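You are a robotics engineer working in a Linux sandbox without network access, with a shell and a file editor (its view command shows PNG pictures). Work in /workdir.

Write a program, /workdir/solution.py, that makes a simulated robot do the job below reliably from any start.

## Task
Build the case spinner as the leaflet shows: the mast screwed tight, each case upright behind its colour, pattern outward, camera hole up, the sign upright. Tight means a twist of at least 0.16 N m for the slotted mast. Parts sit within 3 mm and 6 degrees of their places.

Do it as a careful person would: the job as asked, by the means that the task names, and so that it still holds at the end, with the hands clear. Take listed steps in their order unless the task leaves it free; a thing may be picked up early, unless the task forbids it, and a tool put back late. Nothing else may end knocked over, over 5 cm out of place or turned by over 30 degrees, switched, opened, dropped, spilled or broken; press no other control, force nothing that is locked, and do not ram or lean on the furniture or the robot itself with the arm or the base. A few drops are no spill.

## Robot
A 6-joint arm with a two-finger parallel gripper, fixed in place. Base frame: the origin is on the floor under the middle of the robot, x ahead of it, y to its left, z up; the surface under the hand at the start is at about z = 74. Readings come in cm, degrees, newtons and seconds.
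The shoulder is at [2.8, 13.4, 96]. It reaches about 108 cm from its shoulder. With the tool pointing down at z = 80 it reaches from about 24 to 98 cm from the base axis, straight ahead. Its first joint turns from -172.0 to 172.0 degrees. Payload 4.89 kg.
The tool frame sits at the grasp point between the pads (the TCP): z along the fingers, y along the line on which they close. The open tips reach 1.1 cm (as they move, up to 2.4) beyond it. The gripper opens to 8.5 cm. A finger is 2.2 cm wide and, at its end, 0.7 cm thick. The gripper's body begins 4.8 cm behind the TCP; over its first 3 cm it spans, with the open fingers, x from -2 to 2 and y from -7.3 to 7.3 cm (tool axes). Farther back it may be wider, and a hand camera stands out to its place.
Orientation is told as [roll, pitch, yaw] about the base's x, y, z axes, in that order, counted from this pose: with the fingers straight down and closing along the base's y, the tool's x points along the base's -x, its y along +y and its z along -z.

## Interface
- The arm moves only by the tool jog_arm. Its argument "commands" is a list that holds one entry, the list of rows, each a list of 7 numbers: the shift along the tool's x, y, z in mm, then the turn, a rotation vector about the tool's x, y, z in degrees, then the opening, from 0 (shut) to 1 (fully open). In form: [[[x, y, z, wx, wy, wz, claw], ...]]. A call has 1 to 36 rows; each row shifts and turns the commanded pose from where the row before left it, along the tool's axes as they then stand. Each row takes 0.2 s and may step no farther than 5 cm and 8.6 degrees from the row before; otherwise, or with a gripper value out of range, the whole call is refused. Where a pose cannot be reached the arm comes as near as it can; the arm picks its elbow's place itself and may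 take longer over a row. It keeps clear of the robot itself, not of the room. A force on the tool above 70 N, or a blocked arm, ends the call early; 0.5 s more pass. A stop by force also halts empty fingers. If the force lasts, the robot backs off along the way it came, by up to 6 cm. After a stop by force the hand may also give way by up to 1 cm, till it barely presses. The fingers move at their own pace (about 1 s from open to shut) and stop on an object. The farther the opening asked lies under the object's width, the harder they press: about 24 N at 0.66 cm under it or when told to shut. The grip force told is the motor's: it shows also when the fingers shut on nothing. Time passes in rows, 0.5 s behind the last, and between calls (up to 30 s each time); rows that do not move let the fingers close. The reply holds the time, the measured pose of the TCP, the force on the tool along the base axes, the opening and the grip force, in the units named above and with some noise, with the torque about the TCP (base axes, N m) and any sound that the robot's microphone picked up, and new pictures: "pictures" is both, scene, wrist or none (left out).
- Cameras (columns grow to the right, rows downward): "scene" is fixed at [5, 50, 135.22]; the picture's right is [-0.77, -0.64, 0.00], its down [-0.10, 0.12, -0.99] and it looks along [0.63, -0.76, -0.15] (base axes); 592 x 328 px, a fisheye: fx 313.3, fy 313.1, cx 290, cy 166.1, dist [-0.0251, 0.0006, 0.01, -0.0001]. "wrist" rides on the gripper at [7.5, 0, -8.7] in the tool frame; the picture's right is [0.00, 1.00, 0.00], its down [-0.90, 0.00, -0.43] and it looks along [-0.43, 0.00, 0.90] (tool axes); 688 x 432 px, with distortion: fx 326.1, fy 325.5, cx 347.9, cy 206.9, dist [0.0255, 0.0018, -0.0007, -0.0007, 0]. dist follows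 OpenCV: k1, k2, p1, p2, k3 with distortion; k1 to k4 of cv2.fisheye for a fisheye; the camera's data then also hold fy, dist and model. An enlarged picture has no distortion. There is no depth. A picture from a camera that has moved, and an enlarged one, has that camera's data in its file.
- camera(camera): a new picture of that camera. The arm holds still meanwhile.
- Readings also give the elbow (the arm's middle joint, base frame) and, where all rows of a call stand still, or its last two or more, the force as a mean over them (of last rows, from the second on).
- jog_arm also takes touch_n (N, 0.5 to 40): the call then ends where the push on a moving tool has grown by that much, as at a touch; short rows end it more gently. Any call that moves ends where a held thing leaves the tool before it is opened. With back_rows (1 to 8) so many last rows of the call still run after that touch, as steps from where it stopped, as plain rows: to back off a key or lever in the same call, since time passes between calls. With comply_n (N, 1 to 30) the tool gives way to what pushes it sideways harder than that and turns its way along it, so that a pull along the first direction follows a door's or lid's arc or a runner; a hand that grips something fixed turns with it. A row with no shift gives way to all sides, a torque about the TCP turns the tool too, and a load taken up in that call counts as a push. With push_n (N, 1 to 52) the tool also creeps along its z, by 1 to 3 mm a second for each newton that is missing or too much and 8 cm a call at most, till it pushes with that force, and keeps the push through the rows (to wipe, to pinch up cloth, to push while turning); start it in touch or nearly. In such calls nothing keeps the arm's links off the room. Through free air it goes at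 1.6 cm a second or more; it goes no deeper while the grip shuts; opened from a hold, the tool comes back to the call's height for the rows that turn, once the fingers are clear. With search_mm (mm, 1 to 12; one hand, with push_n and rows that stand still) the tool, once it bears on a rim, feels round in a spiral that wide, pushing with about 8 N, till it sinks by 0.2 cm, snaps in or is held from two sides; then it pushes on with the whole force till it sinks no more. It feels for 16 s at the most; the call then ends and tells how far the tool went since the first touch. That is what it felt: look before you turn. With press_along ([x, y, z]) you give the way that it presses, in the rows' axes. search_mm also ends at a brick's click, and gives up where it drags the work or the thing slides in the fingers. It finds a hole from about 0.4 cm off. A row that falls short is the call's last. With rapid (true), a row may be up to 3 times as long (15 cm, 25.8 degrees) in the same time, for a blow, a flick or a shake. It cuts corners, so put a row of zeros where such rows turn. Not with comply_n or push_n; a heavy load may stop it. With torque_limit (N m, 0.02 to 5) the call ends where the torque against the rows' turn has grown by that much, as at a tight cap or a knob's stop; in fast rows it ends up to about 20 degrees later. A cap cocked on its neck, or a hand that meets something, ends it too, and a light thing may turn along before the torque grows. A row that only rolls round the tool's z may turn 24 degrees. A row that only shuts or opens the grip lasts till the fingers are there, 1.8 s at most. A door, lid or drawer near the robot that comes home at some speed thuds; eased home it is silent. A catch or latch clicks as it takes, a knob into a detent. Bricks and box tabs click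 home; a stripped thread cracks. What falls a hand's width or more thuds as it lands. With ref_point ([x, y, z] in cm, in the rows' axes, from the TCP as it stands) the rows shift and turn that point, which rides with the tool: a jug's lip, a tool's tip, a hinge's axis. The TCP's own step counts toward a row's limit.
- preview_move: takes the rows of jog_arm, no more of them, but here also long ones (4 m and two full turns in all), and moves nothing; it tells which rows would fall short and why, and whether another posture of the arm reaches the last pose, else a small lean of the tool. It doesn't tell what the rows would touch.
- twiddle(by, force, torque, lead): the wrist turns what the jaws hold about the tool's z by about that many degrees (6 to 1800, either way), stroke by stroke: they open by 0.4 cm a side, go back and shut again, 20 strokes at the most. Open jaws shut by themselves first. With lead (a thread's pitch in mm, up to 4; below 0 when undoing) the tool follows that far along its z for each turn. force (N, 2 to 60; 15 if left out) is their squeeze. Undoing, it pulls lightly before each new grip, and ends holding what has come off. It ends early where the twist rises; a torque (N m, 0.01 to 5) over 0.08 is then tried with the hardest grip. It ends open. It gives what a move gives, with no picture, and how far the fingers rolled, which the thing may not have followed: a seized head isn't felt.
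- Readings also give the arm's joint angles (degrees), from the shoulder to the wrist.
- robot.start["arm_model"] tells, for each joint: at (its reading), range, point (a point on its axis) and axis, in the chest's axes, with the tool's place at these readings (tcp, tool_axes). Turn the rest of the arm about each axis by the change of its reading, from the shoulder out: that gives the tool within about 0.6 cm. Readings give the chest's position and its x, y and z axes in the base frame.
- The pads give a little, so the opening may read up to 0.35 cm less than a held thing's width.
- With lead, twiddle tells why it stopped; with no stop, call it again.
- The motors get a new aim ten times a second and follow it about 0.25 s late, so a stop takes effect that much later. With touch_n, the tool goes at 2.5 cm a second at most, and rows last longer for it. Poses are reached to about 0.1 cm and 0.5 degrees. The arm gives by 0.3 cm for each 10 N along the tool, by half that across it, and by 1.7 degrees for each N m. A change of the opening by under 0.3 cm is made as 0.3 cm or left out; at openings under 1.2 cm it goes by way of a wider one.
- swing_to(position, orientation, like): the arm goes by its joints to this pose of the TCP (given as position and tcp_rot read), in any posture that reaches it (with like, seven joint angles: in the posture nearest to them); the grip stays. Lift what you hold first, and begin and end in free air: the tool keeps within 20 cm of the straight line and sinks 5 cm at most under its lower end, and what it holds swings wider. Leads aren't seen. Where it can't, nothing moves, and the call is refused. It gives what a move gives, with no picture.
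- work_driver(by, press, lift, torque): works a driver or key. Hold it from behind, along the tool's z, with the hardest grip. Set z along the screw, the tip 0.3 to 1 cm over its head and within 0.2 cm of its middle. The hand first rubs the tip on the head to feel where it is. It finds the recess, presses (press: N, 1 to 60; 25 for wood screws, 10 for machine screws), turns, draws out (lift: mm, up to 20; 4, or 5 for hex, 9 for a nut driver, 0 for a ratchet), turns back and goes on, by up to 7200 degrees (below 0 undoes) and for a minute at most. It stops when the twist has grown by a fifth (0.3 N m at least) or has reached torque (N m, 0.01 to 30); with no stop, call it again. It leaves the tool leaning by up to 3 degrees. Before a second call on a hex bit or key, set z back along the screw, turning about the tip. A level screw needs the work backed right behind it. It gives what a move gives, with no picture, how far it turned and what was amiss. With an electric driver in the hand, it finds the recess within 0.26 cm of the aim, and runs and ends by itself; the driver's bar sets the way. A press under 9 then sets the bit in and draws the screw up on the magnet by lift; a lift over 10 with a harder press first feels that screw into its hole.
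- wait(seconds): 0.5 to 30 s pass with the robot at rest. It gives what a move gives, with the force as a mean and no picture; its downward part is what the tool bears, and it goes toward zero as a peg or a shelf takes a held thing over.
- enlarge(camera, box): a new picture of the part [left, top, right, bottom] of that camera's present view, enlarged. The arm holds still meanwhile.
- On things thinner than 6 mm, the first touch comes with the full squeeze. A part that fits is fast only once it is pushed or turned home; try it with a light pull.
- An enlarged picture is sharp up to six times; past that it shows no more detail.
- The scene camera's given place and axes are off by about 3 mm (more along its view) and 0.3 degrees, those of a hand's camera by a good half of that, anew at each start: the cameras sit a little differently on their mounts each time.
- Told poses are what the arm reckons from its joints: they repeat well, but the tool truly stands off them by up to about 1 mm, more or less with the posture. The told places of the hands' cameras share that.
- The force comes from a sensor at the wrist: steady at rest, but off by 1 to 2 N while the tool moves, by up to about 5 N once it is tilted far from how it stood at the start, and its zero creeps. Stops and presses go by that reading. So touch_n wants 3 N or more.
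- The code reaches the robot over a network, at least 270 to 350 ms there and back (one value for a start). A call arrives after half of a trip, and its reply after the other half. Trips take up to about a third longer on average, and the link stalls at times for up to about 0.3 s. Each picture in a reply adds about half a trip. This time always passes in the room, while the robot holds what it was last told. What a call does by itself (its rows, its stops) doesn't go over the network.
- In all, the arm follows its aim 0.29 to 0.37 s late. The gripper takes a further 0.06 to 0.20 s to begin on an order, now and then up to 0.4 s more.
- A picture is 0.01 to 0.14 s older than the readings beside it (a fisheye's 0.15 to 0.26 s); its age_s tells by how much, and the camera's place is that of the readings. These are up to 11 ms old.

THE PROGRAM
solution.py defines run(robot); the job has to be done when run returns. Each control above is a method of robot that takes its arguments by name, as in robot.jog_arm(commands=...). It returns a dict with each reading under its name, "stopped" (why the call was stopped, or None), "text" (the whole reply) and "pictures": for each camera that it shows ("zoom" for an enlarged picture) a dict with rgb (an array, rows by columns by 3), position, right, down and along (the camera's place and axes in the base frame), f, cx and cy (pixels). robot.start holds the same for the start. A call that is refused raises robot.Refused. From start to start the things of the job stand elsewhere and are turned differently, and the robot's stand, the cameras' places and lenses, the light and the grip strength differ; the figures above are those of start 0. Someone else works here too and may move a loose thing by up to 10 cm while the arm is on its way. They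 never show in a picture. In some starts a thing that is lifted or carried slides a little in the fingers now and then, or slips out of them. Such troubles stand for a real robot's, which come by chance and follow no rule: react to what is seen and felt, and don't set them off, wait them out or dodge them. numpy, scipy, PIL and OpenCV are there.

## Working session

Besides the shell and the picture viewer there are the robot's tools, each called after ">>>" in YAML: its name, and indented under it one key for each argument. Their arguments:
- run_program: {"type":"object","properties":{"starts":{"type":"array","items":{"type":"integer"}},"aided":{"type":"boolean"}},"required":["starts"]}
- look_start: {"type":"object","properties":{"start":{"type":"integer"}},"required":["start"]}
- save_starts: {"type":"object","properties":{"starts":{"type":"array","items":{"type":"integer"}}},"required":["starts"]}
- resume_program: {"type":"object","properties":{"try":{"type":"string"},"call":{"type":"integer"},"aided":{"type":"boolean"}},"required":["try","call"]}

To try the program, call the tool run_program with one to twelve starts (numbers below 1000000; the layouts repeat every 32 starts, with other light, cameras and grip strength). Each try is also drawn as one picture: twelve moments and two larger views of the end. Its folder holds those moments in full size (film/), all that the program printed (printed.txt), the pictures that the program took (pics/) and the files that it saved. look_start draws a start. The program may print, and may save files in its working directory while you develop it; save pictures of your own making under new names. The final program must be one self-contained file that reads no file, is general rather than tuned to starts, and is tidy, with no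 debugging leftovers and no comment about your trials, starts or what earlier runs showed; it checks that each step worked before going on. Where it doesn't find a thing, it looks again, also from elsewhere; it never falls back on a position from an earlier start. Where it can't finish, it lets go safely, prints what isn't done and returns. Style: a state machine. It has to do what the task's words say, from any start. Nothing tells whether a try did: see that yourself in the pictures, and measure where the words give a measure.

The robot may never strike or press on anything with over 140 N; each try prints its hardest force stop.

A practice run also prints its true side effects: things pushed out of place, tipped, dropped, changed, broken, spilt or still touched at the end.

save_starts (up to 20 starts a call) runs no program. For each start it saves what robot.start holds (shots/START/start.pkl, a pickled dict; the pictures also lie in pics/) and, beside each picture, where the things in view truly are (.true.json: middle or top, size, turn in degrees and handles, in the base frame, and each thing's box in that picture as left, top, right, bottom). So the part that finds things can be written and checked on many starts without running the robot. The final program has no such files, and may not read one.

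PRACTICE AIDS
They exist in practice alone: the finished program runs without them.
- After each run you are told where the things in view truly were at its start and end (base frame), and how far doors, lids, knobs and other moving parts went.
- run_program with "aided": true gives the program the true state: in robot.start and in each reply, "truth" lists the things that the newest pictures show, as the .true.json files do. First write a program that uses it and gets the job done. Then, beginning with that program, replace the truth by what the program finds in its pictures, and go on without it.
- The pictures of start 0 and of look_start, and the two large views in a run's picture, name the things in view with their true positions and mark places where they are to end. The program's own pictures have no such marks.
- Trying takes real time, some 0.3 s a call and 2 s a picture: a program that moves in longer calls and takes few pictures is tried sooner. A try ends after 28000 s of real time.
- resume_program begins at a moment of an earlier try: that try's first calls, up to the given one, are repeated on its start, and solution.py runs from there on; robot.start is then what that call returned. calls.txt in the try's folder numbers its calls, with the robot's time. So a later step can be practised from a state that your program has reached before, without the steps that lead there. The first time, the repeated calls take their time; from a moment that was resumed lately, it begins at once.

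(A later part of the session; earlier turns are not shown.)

```bash
cd /workdir && ls && wc -l src/*.py dev/*.py && ls runs 2>/dev/null | tail -5
```

```text
build.py
dev
devbuild.sh
pics
runs
shots
solution.py
src
start0
tmp
   143 src/10_geometry.py
   169 src/20_parts.py
   190 src/30_hand.py
   381 src/40_sight.py
   185 src/50_world.py
   314 src/60_plan.py
   505 src/70_job.py
    83 dev/base.py
    44 dev/collect.py
    20 dev/e1.py
     1 dev/resume.py
    21 dev/snap.py
   107 dev/trace.py
    18 dev/truth.py
    26 dev/x1.py
    15 dev/x2.py
    22 dev/x3.py
  2244 total
019_start137
020_start137
021_start130
022_start137
023_start137
```

```bash
cd /workdir && cat src/70_job.py
```

```text
# --------------------------------------------------------------------------
# The job
# --------------------------------------------------------------------------

TWIST = 0.25            # N m, with a margin over the 0.16 that count as tight
MOST_SETBACKS = 12
# Views of the table as (point seen, from the mat's middle; yaw; tilt; distance):
SURVEY_VIEWS = (((-6, 28), 0, 30, 42), ((-4, 26), -90, 10, 42), ((-2, -4), -90, 10, 42), ((-6, -8), 0, 30, 42),
                ((-6, -34), 0, 30, 42), ((-4, -20), 90, 10, 42), ((0, -40), 90, 20, 42))
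FOOT_VIEWS = (((0, 0), 130, 12, 30), ((0, 0), 45, 25, 30), ((0, 0), -45, 25, 40), ((0, 0), -130, 12, 30))
# Where a part is tried next if it does not go in:
CASE_NUDGES = [shift(x, y) for x, y in ((0, 0), (0, 0.15), (0, -0.15), (0.4, 0), (-0.4, 0), (0, 0.3), (0, -0.3))]
SIGN_NUDGES = [turn(z=angle) for angle in (0, 0, 1.5, -1.5, 3, -3)]
RACK_NUDGES = [shift(y=y) for y in (0, 0.8, 0, 0.15, -0.15, 0.3, -0.3, 0.45, -0.45, 0.6, -0.6)]    # the second finds the rim


class Step:
    """A part's place on the part of an earlier step, and how far above that place it is lined up."""

    def __init__(self, name, kind, base, place, rise, turns=(0,)):
        self.name, self.kind, self.base, self.place, self.rise, self.turns = name, kind, base, place, rise, turns
        self.part = None

    def seats(self):
        return [self.base.part.pose @ self.place @ turn(z=angle) for angle in self.turns]

    def nearest_seat(self, where):
        seats = self.seats()
        if len(seats) > 2:
            return seats[0] @ turn(z=heading((inverse(seats[0]) @ where)[:3, 0]))
        return min(seats, key=lambda seat: gap(seat, where)[1])

    def at_rest(self, where):
        """The pose that the part takes when it is let go in its nearest seat: a case leans on its holder's front."""
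        return self.nearest_seat(where) @ (shift(y=0.09) @ turn(x=3) if self.base.kind is HOLDER else np.eye(4))

    def holds(self, thing):
        """Tells whether a part is near enough to its seat."""
        seat = self.nearest_seat(thing.pose)
        x, y, z = (inverse(seat) @ thing.pose)[:3, 3]
        return not thing.is_lost and math.hypot(x, y) < 0.25 and -0.6 < z < 0.3 and gap(seat, thing.pose)[1] < 5.5


def leaflet_stages():
    """The leaflet's pictures in their order; the steps within one may come in any order."""
    def on_post(kind, height):
        return Step(f'the {kind.name} on the post', kind, foot, shift(z=height), STUD_TOP + 1.0 - height, range(0, 360, 30))

    foot = Step('the foot on the mat', FOOT, None, None, 0)
    ring, disc = on_post(RING, FOOT_TOP), on_post(DISC, FOOT_TOP + RING_HEIGHT)
    collar, mast = on_post(COLLAR, FOOT_TOP + RING_HEIGHT + DISC_HEIGHT), on_post(MAST, SHOULDER)
    holders = [Step(f'the holder behind {colour}', HOLDER, disc,
                    turn(z=90 * side) @ shift(PEG_CIRCLE, 0, DISC_PLATE) @ turn(z=90), PEG_HEIGHT + 1.2)
               for side, colour in enumerate(COLOURS)]
    cases = [Step(f'the {colour} case in its holder', CASES[colour], holder, shift(z=HOLDER_FLOOR),
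                  HOLDER_FRONT - HOLDER_FLOOR + 1.5) for colour, holder in zip(COLOURS, holders)]
    sign = Step('the sign in the slot', SIGN, mast, shift(z=MAST_HEIGHT - SLOT_DEPTH), SLOT_DEPTH + 1.0, (0, 180))
    return [[foot], [ring], [disc], [collar], [mast], holders, cases, [sign]]


class State(enum.Enum):
    """Each state's value names the method of Job that does its work and gives the next state."""
    SURVEY = 'survey'
    CHOOSE = 'choose'
    SEARCH = 'search'
    REACH = 'reach'
    TAKE = 'take'
    CARRY = 'carry'
    LOWER = 'lower'
    TIGHTEN = 'tighten'
    RELEASE = 'release'
    CHECK = 'check'
    REVIEW = 'review'
    RECOVER = 'recover'
    GIVE_UP = 'give_up'
    END = 'end'


class Job:
    """The state machine."""

    def __init__(self, robot):
        self.robot, self.arm, self.world = robot, Arm(robot), World()
        self.planner = Planner(self.world, self.arm.kinematics)
        self.camera = Camera(robot.start['pictures']['wrist'], self.arm.told)
        self.stages = leaflet_stages()
        self.steps = [step for stage in self.stages for step in stage]
        self.step = None        # the step at hand; none while a part is only moved aside
        self.plan = None
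        self.way_out = None     # the free pose from which the hand went in close
        self.is_carrying = False
        self.is_in_doubt = False    # something went wrong since what is built was last looked over
        self.setbacks = 0

    def run(self):
        state = State.SURVEY
        while state is not State.END:
            try:
                state = getattr(self, state.value)()
            except Exception as trouble:
                print(f'Trouble in state {state.name}: {trouble}')
                self.setbacks += 1
                if state is State.GIVE_UP:
                    state = State.END
                else:
                    state = State.RECOVER if self.setbacks < MOST_SETBACKS + 3 else State.GIVE_UP

    # Means that the states share

    def due(self):
        """The open steps of the first stage that is not finished."""
        return next(filter(None, ([step for step in stage if step.part is None] for stage in self.stages)), [])

    def go(self, *waypoints, **options):
        why = self.arm.move(*waypoints, **options)
        self.check_grip()
        if why:
            raise Trouble(f'the arm was stopped: {why}')

    def check_grip(self):
        if self.is_carrying:
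            thing, grasp = self.plan.thing, self.plan.grasp
            thing.pose = self.arm.tool @ inverse(grasp.tool)
            if self.arm.width < 0.5 * grasp.width or 'left the tool' in self.arm.reading['text']:
                self.is_carrying, thing.is_lost = False, True
                raise Trouble(f'the {thing.kind.name} slipped out of the fingers')

    def travel(self, goal):
        if self.is_carrying:
            thing, grasp = self.plan.thing, self.plan.grasp
            self.go(*self.planner.route(self.arm.aim, goal, grasp.width, thing, grasp), stride=2.5, swing=6.0)
        else:
            self.go(*self.planner.route(self.arm.aim, goal, max(self.arm.width, self.arm.opening)))

    def look(self):
        view = View(self.robot.camera(camera='wrist')['pictures']['wrist'], self.camera, self.arm.told, self.arm.width)
        self.arm.agree_with(view.tool)
        return view

    def look_closer(self, view, point):
        """An enlarged view of what is round a point in the view that was taken last."""
        middle = np.clip(view.project(point), 45, np.array(view.clear.shape[::-1]) - 45)
        picture = self.robot.enlarge(camera='wrist', box=np.r_[middle - 44, middle + 44].round().astype(int).tolist())
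        return View(picture['pictures']['zoom'], self.camera, self.arm.told, self.arm.width)

    def look_from(self, sights):
        """Views for each (point, yaw, tilt, distance) that the arm can look along."""
        views = []
        for sight in sights:
            tool = self.planner.viewpoint(*sight, self.camera)
            if tool is not None:
                self.travel(tool)
                self.arm.set_opening(FULL_OPENING)
                views.append(self.look())
        if not views:
            raise Trouble('there is no place to look from')
        return views

    def look_round(self, point, yaws, distance=28):
        side = 1 if self.arm.kinematics.attitude(self.arm.aim)[2] > 0 else -1
        return self.look_from([(point, side * yaw, 28, distance) for yaw in yaws])

    def look_over_mat(self, sights):
        middle = self.world.the(MAT).middle
        return self.look_from([(middle + (*spot, 1.6), *angles) for spot, *angles in sights])

    def let_go(self):
        """Opens the fingers and takes them off the part."""
        away = way_off(self.arm.aim)
        self.is_carrying, self.way_out = False, shift(*RETREAT * away) @ self.arm.aim
        self.arm.set_opening(max(self.arm.opening, self.plan.grasp.opening))
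        self.go(shift(*3 * away) @ self.arm.aim, stride=1.0)
        self.go(self.way_out, stride=2.0)
        self.way_out = None

    def measure_grip(self, view):
        """Finds the part in the hand; one that is seen to have slid in the fingers is from now on held as it is.

        A ring is too low to slide far, and a flat part that is held by its faces is seen edge-on, which hides a slide.
        """
        plan, thing = self.plan, self.plan.thing
        guesses = [Thing(thing.kind, view.tool @ turn(y=swing) @ inverse(plan.grasp.tool)) for swing in (0, -10, 10)]
        firm = self.world.fit(guesses[0], [view], GRIPPED, thing, frame=view.tool, reaches=(0.8, 0.4, 0.2, 0.1)[not thing.kind.rack:])
        thing.pose = firm.pose
        if thing.kind in (RING, COLLAR) or (thing.kind.rack and plan.grasp.can_build):
            return
        slid = max((self.world.fit(guess, [view], SLID, thing, frame=view.tool, reaches=(1.5, 0.8, 0.4, 0.2, 0.1))
                    for guess in guesses), key=lambda fit: fit.all_round)
        if slid.all_round > max(firm.all_round + 0.1, WELL_SEEN):
            thing.pose, plan.grasp.tool = slid.pose, inverse(slid.pose) @ view.tool
            if self.step and self.planner.cost_at(thing, plan.grasp, plan.goal, plan.rise) == math.inf:
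                raise Trouble(f'the {thing.kind.name} cannot be put in as it is held')

    def follow_goal(self, view):
        """Brings the place of the step at hand up to date."""
        base = self.step.base.part
        place = inverse(base.pose) @ self.plan.goal
        if self.step.kind is not DISC and not self.world.follow_spinner([view]):
            raise Trouble('the spinner is not where it was')
        if base.kind is MAST:
            self.world.follow(base, [view], BUILT_IN, reaches=(0.5, 0.25, 0.12))
        self.plan.goal = base.pose @ place

    def above_goal(self, is_measured=True):
        """The part's pose when it is lined up: high enough for a slide that is not seen, and off a holder's tall wall."""
        margin = SAG if self.plan.thing.kind.rack or not is_measured else 0.0
        aside = 0.0 if self.step is None or self.step.base.kind is not HOLDER else 0.3 if is_measured else 1.2
        return shift(z=self.plan.rise + margin) @ self.plan.goal @ shift(y=-aside)

    def line_up(self, nudge):
        """Measures the part in the hand and its place in one picture, and moves it right above that."""
        for _ in range(4):
            view = self.look()
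            self.measure_grip(view)
            if self.step:
                self.follow_goal(view)
            now, wanted = self.plan.thing.pose, self.above_goal() @ nudge
            distance, angle = gap(now, wanted)
            if angle < 0.7:
                wanted[:3, :3] = now[:3, :3]
            self.go(wanted @ inverse(now) @ self.arm.aim, stride=1.0, swing=3.0)
            if distance < 0.2 and angle < 1.5:
                return

    def feel_way_down(self):
        """Lowers the lined-up part to a little under its goal at most; tells whether it came to bear on something."""
        x, y, z = (self.plan.goal - self.above_goal())[:3, 3]
        ways = (0, 0, z + self.plan.rise), (x, y, z + self.plan.rise - 0.8), (x, y, z - 0.7)
        return self.arm.feel(*(shift(*way) @ self.arm.aim for way in ways), force=4 if self.plan.thing.kind.rack else 6, stride=0.2)

    def centre_in_slot(self):
        """Eases the sign in the hand, and brings it along the slot to the middle."""
        goal = self.plan.goal
        along = goal[:3, 0] * (inverse(self.plan.thing.pose) @ goal)[0, 3]
        self.go(shift(z=0.7) @ self.arm.aim, shift(*along + 0.7 * UP) @ self.arm.aim, stride=0.3)
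        self.arm.feel(shift(z=-1.2) @ self.arm.aim, force=4, stride=0.2)

    def height(self):
        """How far the part in the hand is above its goal."""
        self.check_grip()
        return self.plan.thing.pose[2, 3] - self.plan.goal[2, 3]

    def locate(self, step, thing):
        """Finds a part in or near its seat from two sides, and if need be from more, or takes it for lost; gives the views."""
        world, views = self.world, []
        thing.pose, thing.is_lost = step.at_rest(thing.pose), False
        for yaws in ((55, -55), (100, 0, -100)):
            views += self.look_round(carry(thing.pose, (0, 0, 1.5 * thing.kind.half[2])), yaws)
            world.follow_spinner(views)
            seat = step.at_rest(thing.pose)
            fit = world.fit(Thing(thing.kind, seat), views, SEATED, thing, frame=seat, reaches=(0.8, 0.4, 0.2, 0.12))
            if fit.support >= WELL_SEEN and step.holds(fit.thing):
                break
        else:
            guesses = [Thing(thing.kind, shift(z=rise) @ seat) for rise in (0, 1, 2.5, 4.5)]
            fit = max([fit] + [world.fit(guess, views, GUESSED, thing) for guess in guesses], key=lambda fit: fit.support)
        thing.pose, thing.is_lost = fit.pose, fit.support < WELL_SEEN
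        return views

    def accept(self, step, thing):
        thing.pose, thing.base, step.part = step.at_rest(thing.pose), step.base.part, thing
        print(f'Done: {step.name}')

    def reopen(self, step):
        """Makes a step due again, and those that build on it."""
        print(f'No longer in its place: {step.name}')
        for later in self.steps:
            if later.base is step and later.part:
                later.part.is_lost = True
                self.reopen(later)
        step.part.base, step.part = None, None

    # The states

    def survey(self):
        """Finds the mat, learns the camera's errors from the foot and the disc, and finds the parts."""
        world = self.world
        for x, y in ((62, 11), (66, -15), (66, 37), (52, 11), (78, 11)):
            if not world.every(MAT):
                views = self.look_from([(np.array([x, y, TABLE_TOP]), 0, 24, 55)])
                self.camera.learn_tint(views[0])
                world.search(MAT, views, (45, -50), (100, 70), least=0.3)
        wide, near = self.look_over_mat(SURVEY_VIEWS), self.look_over_mat(FOOT_VIEWS)
        self.camera.learn_mount(wide + near)
        world.search_table([FOOT, DISC], wide)
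        for thing in map(world.the, (MAT, FOOT, DISC)):
            thing.pose = world.grounded(thing, thing).pose
        adjust([world.the(FOOT), world.the(DISC)], wide + near, world.things, LEVEL, camera=self.camera)
        world.follow(world.the(MAT), wide, LEVEL)
        world.search_table(world.missing(), wide)
        world.find_peg(wide + near)
        self.steps[0].part = world.the(FOOT)
        return State.SEARCH if world.missing() else State.CHOOSE

    def choose(self):
        """Plans the easiest of the steps that are due, or else a move that makes one of them possible."""
        pairs = [(step, thing) for step in self.due() for thing in self.world.loose(step.kind)]
        for step, thing in pairs:
            if step.holds(thing) and thing.kind is not MAST:
                self.accept(step, thing)
                return State.CHOOSE
        if self.due() and self.setbacks >= MOST_SETBACKS:
            return State.GIVE_UP
        if (self.due() and not pairs) or any(thing.is_lost for thing in self.world.things):
            return State.SEARCH
        if self.is_in_doubt or not self.due():
            return State.REVIEW
        options = [(plan, step) for step, thing in pairs
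                   for plan in itertools.islice(self.planner.plans(thing, step.seats(), step.rise), 1)]
        if options:
            self.plan, self.step = min(options, key=lambda option: option[0].cost)
            for thing in self.planner.in_the_way(self.plan.thing, self.plan.goal):
                for plan in self.planner.ways_aside(thing, {'upright', thing.rest}):
                    self.plan, self.step = plan, None
                    return State.REACH
            return State.REACH
        for step, thing in pairs:
            self.plan, self.step = self.planner.detour(thing, step.seats(), step.rise), None
            if self.plan:
                return State.REACH
        for _, thing in pairs:
            thing.is_lost = True
        raise Trouble(f'there is no way to put {self.due()[0].name}')

    def search(self):
        """Looks for lost parts in their seats and round where they were, and then all over the table from new sides."""
        world = self.world
        for thing in [thing for thing in world.things if thing.is_lost]:
            spot = np.array([*thing.middle[:2], TABLE_TOP + 2])
            for step in self.due():
                if thing.is_lost and step.kind is thing.kind and math.dist(spot[:2], step.seats()[0][:2, 3]) < 5:
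                    self.locate(step, thing)
            if thing.is_lost:
                views = self.look_from([(spot, yaw, tilt, 40) for yaw, tilt in ((-80, 20), (0, 30), (80, 20))])
                world.search(thing.kind, views, spot[:2] - 18, spot[:2] + 18)
        if world.missing():
            vary = self.planner.random.uniform
            sights = [(spot + vary(-5, 5, 2), yaw + vary(-40, 40), vary(10, 35), vary(34, 46)) for spot, yaw, _, _ in SURVEY_VIEWS]
            world.search_table(world.missing(), self.look_over_mat(sights))
        world.things = [thing for thing in world.things if not thing.is_lost]
        if self.due() and not any(world.loose(step.kind) for step in self.due()):
            raise Trouble(f'the {self.due()[0].kind.name} cannot be found')
        return State.CHOOSE

    def reach(self):
        """Brings the hand over the part, and makes sure that it lies as it was planned."""
        thing, grasp = self.plan.thing, self.plan.grasp
        planned = thing.pose
        hover = planned @ grasp.tool @ shift(z=-APPROACH)
        yaw = self.arm.kinematics.attitude(hover)[2]
        views = self.look_from([(thing.middle, yaw - math.copysign(70, yaw), 28, 28)])
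        if self.planner.clearances([hover], FULL_OPENING, self.planner.obstacles()).min() < 1.5:
            self.arm.set_opening(grasp.opening)
        self.travel(hover)
        views.append(self.look())
        fit = self.world.recognise(thing, views)
        if fit.support < WELL_SEEN or self.world.fit(fit.thing, views[-1:], SEATED, thing, reaches=(0.2,)).support < 0.3:
            thing.is_lost = True
            raise Trouble(f'the {thing.kind.name} is not where it was')
        thing.pose = fit.pose
        if np.linalg.norm(carry(planned, thing.kind.corners) - carry(thing.pose, thing.kind.corners), axis=1).max() > 0.7:
            return State.CHOOSE
        return State.TAKE

    def take(self):
        """Puts the fingers round the part, looks whether it is still there, shuts them and lifts it."""
        thing, grasp = self.plan.thing, self.plan.grasp
        tool = thing.pose @ grasp.tool
        self.way_out = tool @ shift(z=-APPROACH)
        self.arm.set_opening(grasp.opening)
        self.go(self.way_out, tool @ shift(z=-7), stride=2.0)
        if self.arm.feel(tool, force=6):
            raise Trouble(f'the fingers met something on their way to the {thing.kind.name}')
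        view = self.look()
        if not self.world.follow(thing, [view], AT_HAND, reaches=(0.5, 0.25, 0.12)):
            thing.is_lost = True
            raise Trouble(f'the {thing.kind.name} is not between the fingers')
        if self.step and thing.kind is MAST and gap(thing.pose, self.plan.goal)[0] < 1.0:
            return State.TIGHTEN
        if thing.is_on_edge and thing.footing[2, 2] > 0.98:     # one that leans in its rack would jam there
            plumb = thing.levelled(carry(thing.footing, thing.kind.rack.centre))
            self.go(plumb.pose @ inverse(thing.pose) @ self.arm.aim, stride=0.4)
        self.arm.set_opening(0.0)
        if self.arm.width < 0.5 * grasp.width or abs(self.arm.width - grasp.width) > 0.45:
            raise Trouble(f'the fingers did not shut on the {thing.kind.name}')
        off = inverse(view.tool) @ thing.pose @ grasp.tool
        grasp.tool = grasp.tool @ shift(-off[0, 3], 0, -off[2, 3])
        self.is_carrying, self.way_out = True, None
        self.go(shift(z=LIFT) @ self.arm.aim, stride=0.8)
        return State.CARRY

    def carry(self):
        self.travel(self.above_goal(is_measured=False) @ self.plan.grasp.tool)
        return State.LOWER

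    def lower(self):
        """Lowers the part till it bears on something; where that is not yet its place, it feels round or tries again."""
        kind, rim = self.plan.thing.kind, self.plan.rise - 0.6
        home = 0.9 if kind.rack or kind is MAST else 0.45
        nudges = [np.eye(4)] * 4 if not kind.rack else RACK_NUDGES if not self.step else SIGN_NUDGES if kind is SIGN else CASE_NUDGES
        for nudge in nudges:
            self.line_up(nudge)
            self.way_out = self.arm.aim
            is_borne = self.feel_way_down()
            if self.height() > home:
                self.measure_grip(self.look())
            if self.step and kind.rack is not CASE_RACK and home - 0.23 < self.height() < rim:
                self.arm.press_down(12, 3)
                if kind is SIGN and self.height() < home:
                    self.centre_in_slot()
            if is_borne and self.height() < home:
                return State.TIGHTEN if self.step and kind is MAST else State.RELEASE
            if kind.rack and not self.step:     # what goes well under the rack's rim is in the rack, however it has slid
                home = max(home, self.height() - 0.9)
            elif kind.rack and self.height() > rim:
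                break
            self.go(self.way_out, stride=1.0)
        raise Trouble(f'the {kind.name} does not go into its place')

    def tighten(self):
        """Turns the mast down its thread until the twist has risen to what is asked."""
        plan = self.plan
        self.is_carrying, self.way_out, plan.thing.pose = False, shift(z=RETREAT) @ self.arm.aim, plan.goal
        distance, angle = gap(plan.grasp.tool, plan.chosen.tool)
        if distance > 0.4 or angle > 1.5:
            self.arm.set_opening(plan.grasp.opening)
            self.go(shift(z=THREAD_LENGTH) @ plan.goal @ plan.chosen.tool, stride=1.0, swing=3.0)
        for _ in range(4):
            self.arm.call('twiddle', by=1800, force=20, torque=TWIST, lead=THREAD_PITCH)
            self.arm.opening, why = self.arm.width, self.arm.reading['stopped']
            if why:
                break
        if 'rose to the torque' not in str(why):
            self.let_go()
            raise Trouble(f'the mast did not get tight: {why}')
        return State.RELEASE

    def release(self):
        self.plan.thing.pose = self.plan.goal
        self.let_go()
        return State.CHECK if self.step else State.CHOOSE

    def check(self):
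        """Looks whether the part sits in its place, and whether the loose things are still in theirs."""
        thing, step, foot = self.plan.thing, self.step, self.world.the(FOOT)
        stand = foot.pose
        views = self.locate(step, thing)
        if not step.holds(thing):
            raise Trouble(f'{step.name} is not as it should be')
        if thing.kind is MAST:
            top = step.at_rest(thing.pose) @ shift(z=MAST_HEIGHT)
            thing.pose = top @ shift(z=-MAST_HEIGHT) @ turn(z=slot_heading(self.look_closer(views[-1], top[:3, 3]), top))
        self.accept(step, thing)
        if gap(stand, foot.pose)[0] < 0.25:
            self.world.move(foot, stand)    # as it was measured from right above, which is truer
        self.world.check_loose_things(views)
        return State.CHOOSE

    def review(self):
        """Looks whether what was built on the disc and the mast still holds; if not, its step becomes due again."""
        views = self.look_round(self.world.the(FOOT).middle + 6 * UP, (80, 0, -80), 36)
        if not self.world.follow_spinner(views):
            raise Trouble('the spinner cannot be made out')
        for step in self.steps[1:]:
            if step.part and step.base.kind is not FOOT and self.world.is_gone(step.part, views):
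                self.locate(step, step.part)
                if not step.holds(step.part):
                    self.reopen(step)
        self.is_in_doubt = False
        if self.due():
            self.world.check_loose_things(views)
            return State.CHOOSE
        print('The case spinner is built.')
        return State.END

    def recover(self):
        """Backs the hand away; a part that it still holds is set down."""
        if self.steps[0].part is None:
            return State.SURVEY
        way_out, self.way_out, self.is_in_doubt = self.way_out, None, True
        if self.plan:
            self.planner.failures[self.plan.chosen] += 1
            if not self.is_carrying and self.arm.opening == 0:
                self.arm.set_opening(self.plan.grasp.opening)
        if way_out is not None:
            self.go(way_out, stride=1.0)
        if self.is_carrying:
            self.plan, self.step = self.planner.way_back(self.plan), None
            return State.CARRY
        return State.CHOOSE

    def give_up(self):
        """Says what is not done, stands what the hand holds on whatever is under it, and lifts the hand clear."""
        print('Not done:', ', '.join(step.name for step in self.steps if step.part is None))
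        if self.is_carrying:
            self.arm.feel(shift(z=TABLE_TOP + 2 - self.arm.aim[2, 3]) @ self.arm.aim, force=4)
        if self.plan:
            self.let_go()
        return State.END


def run(robot):
    Job(robot).run()
```

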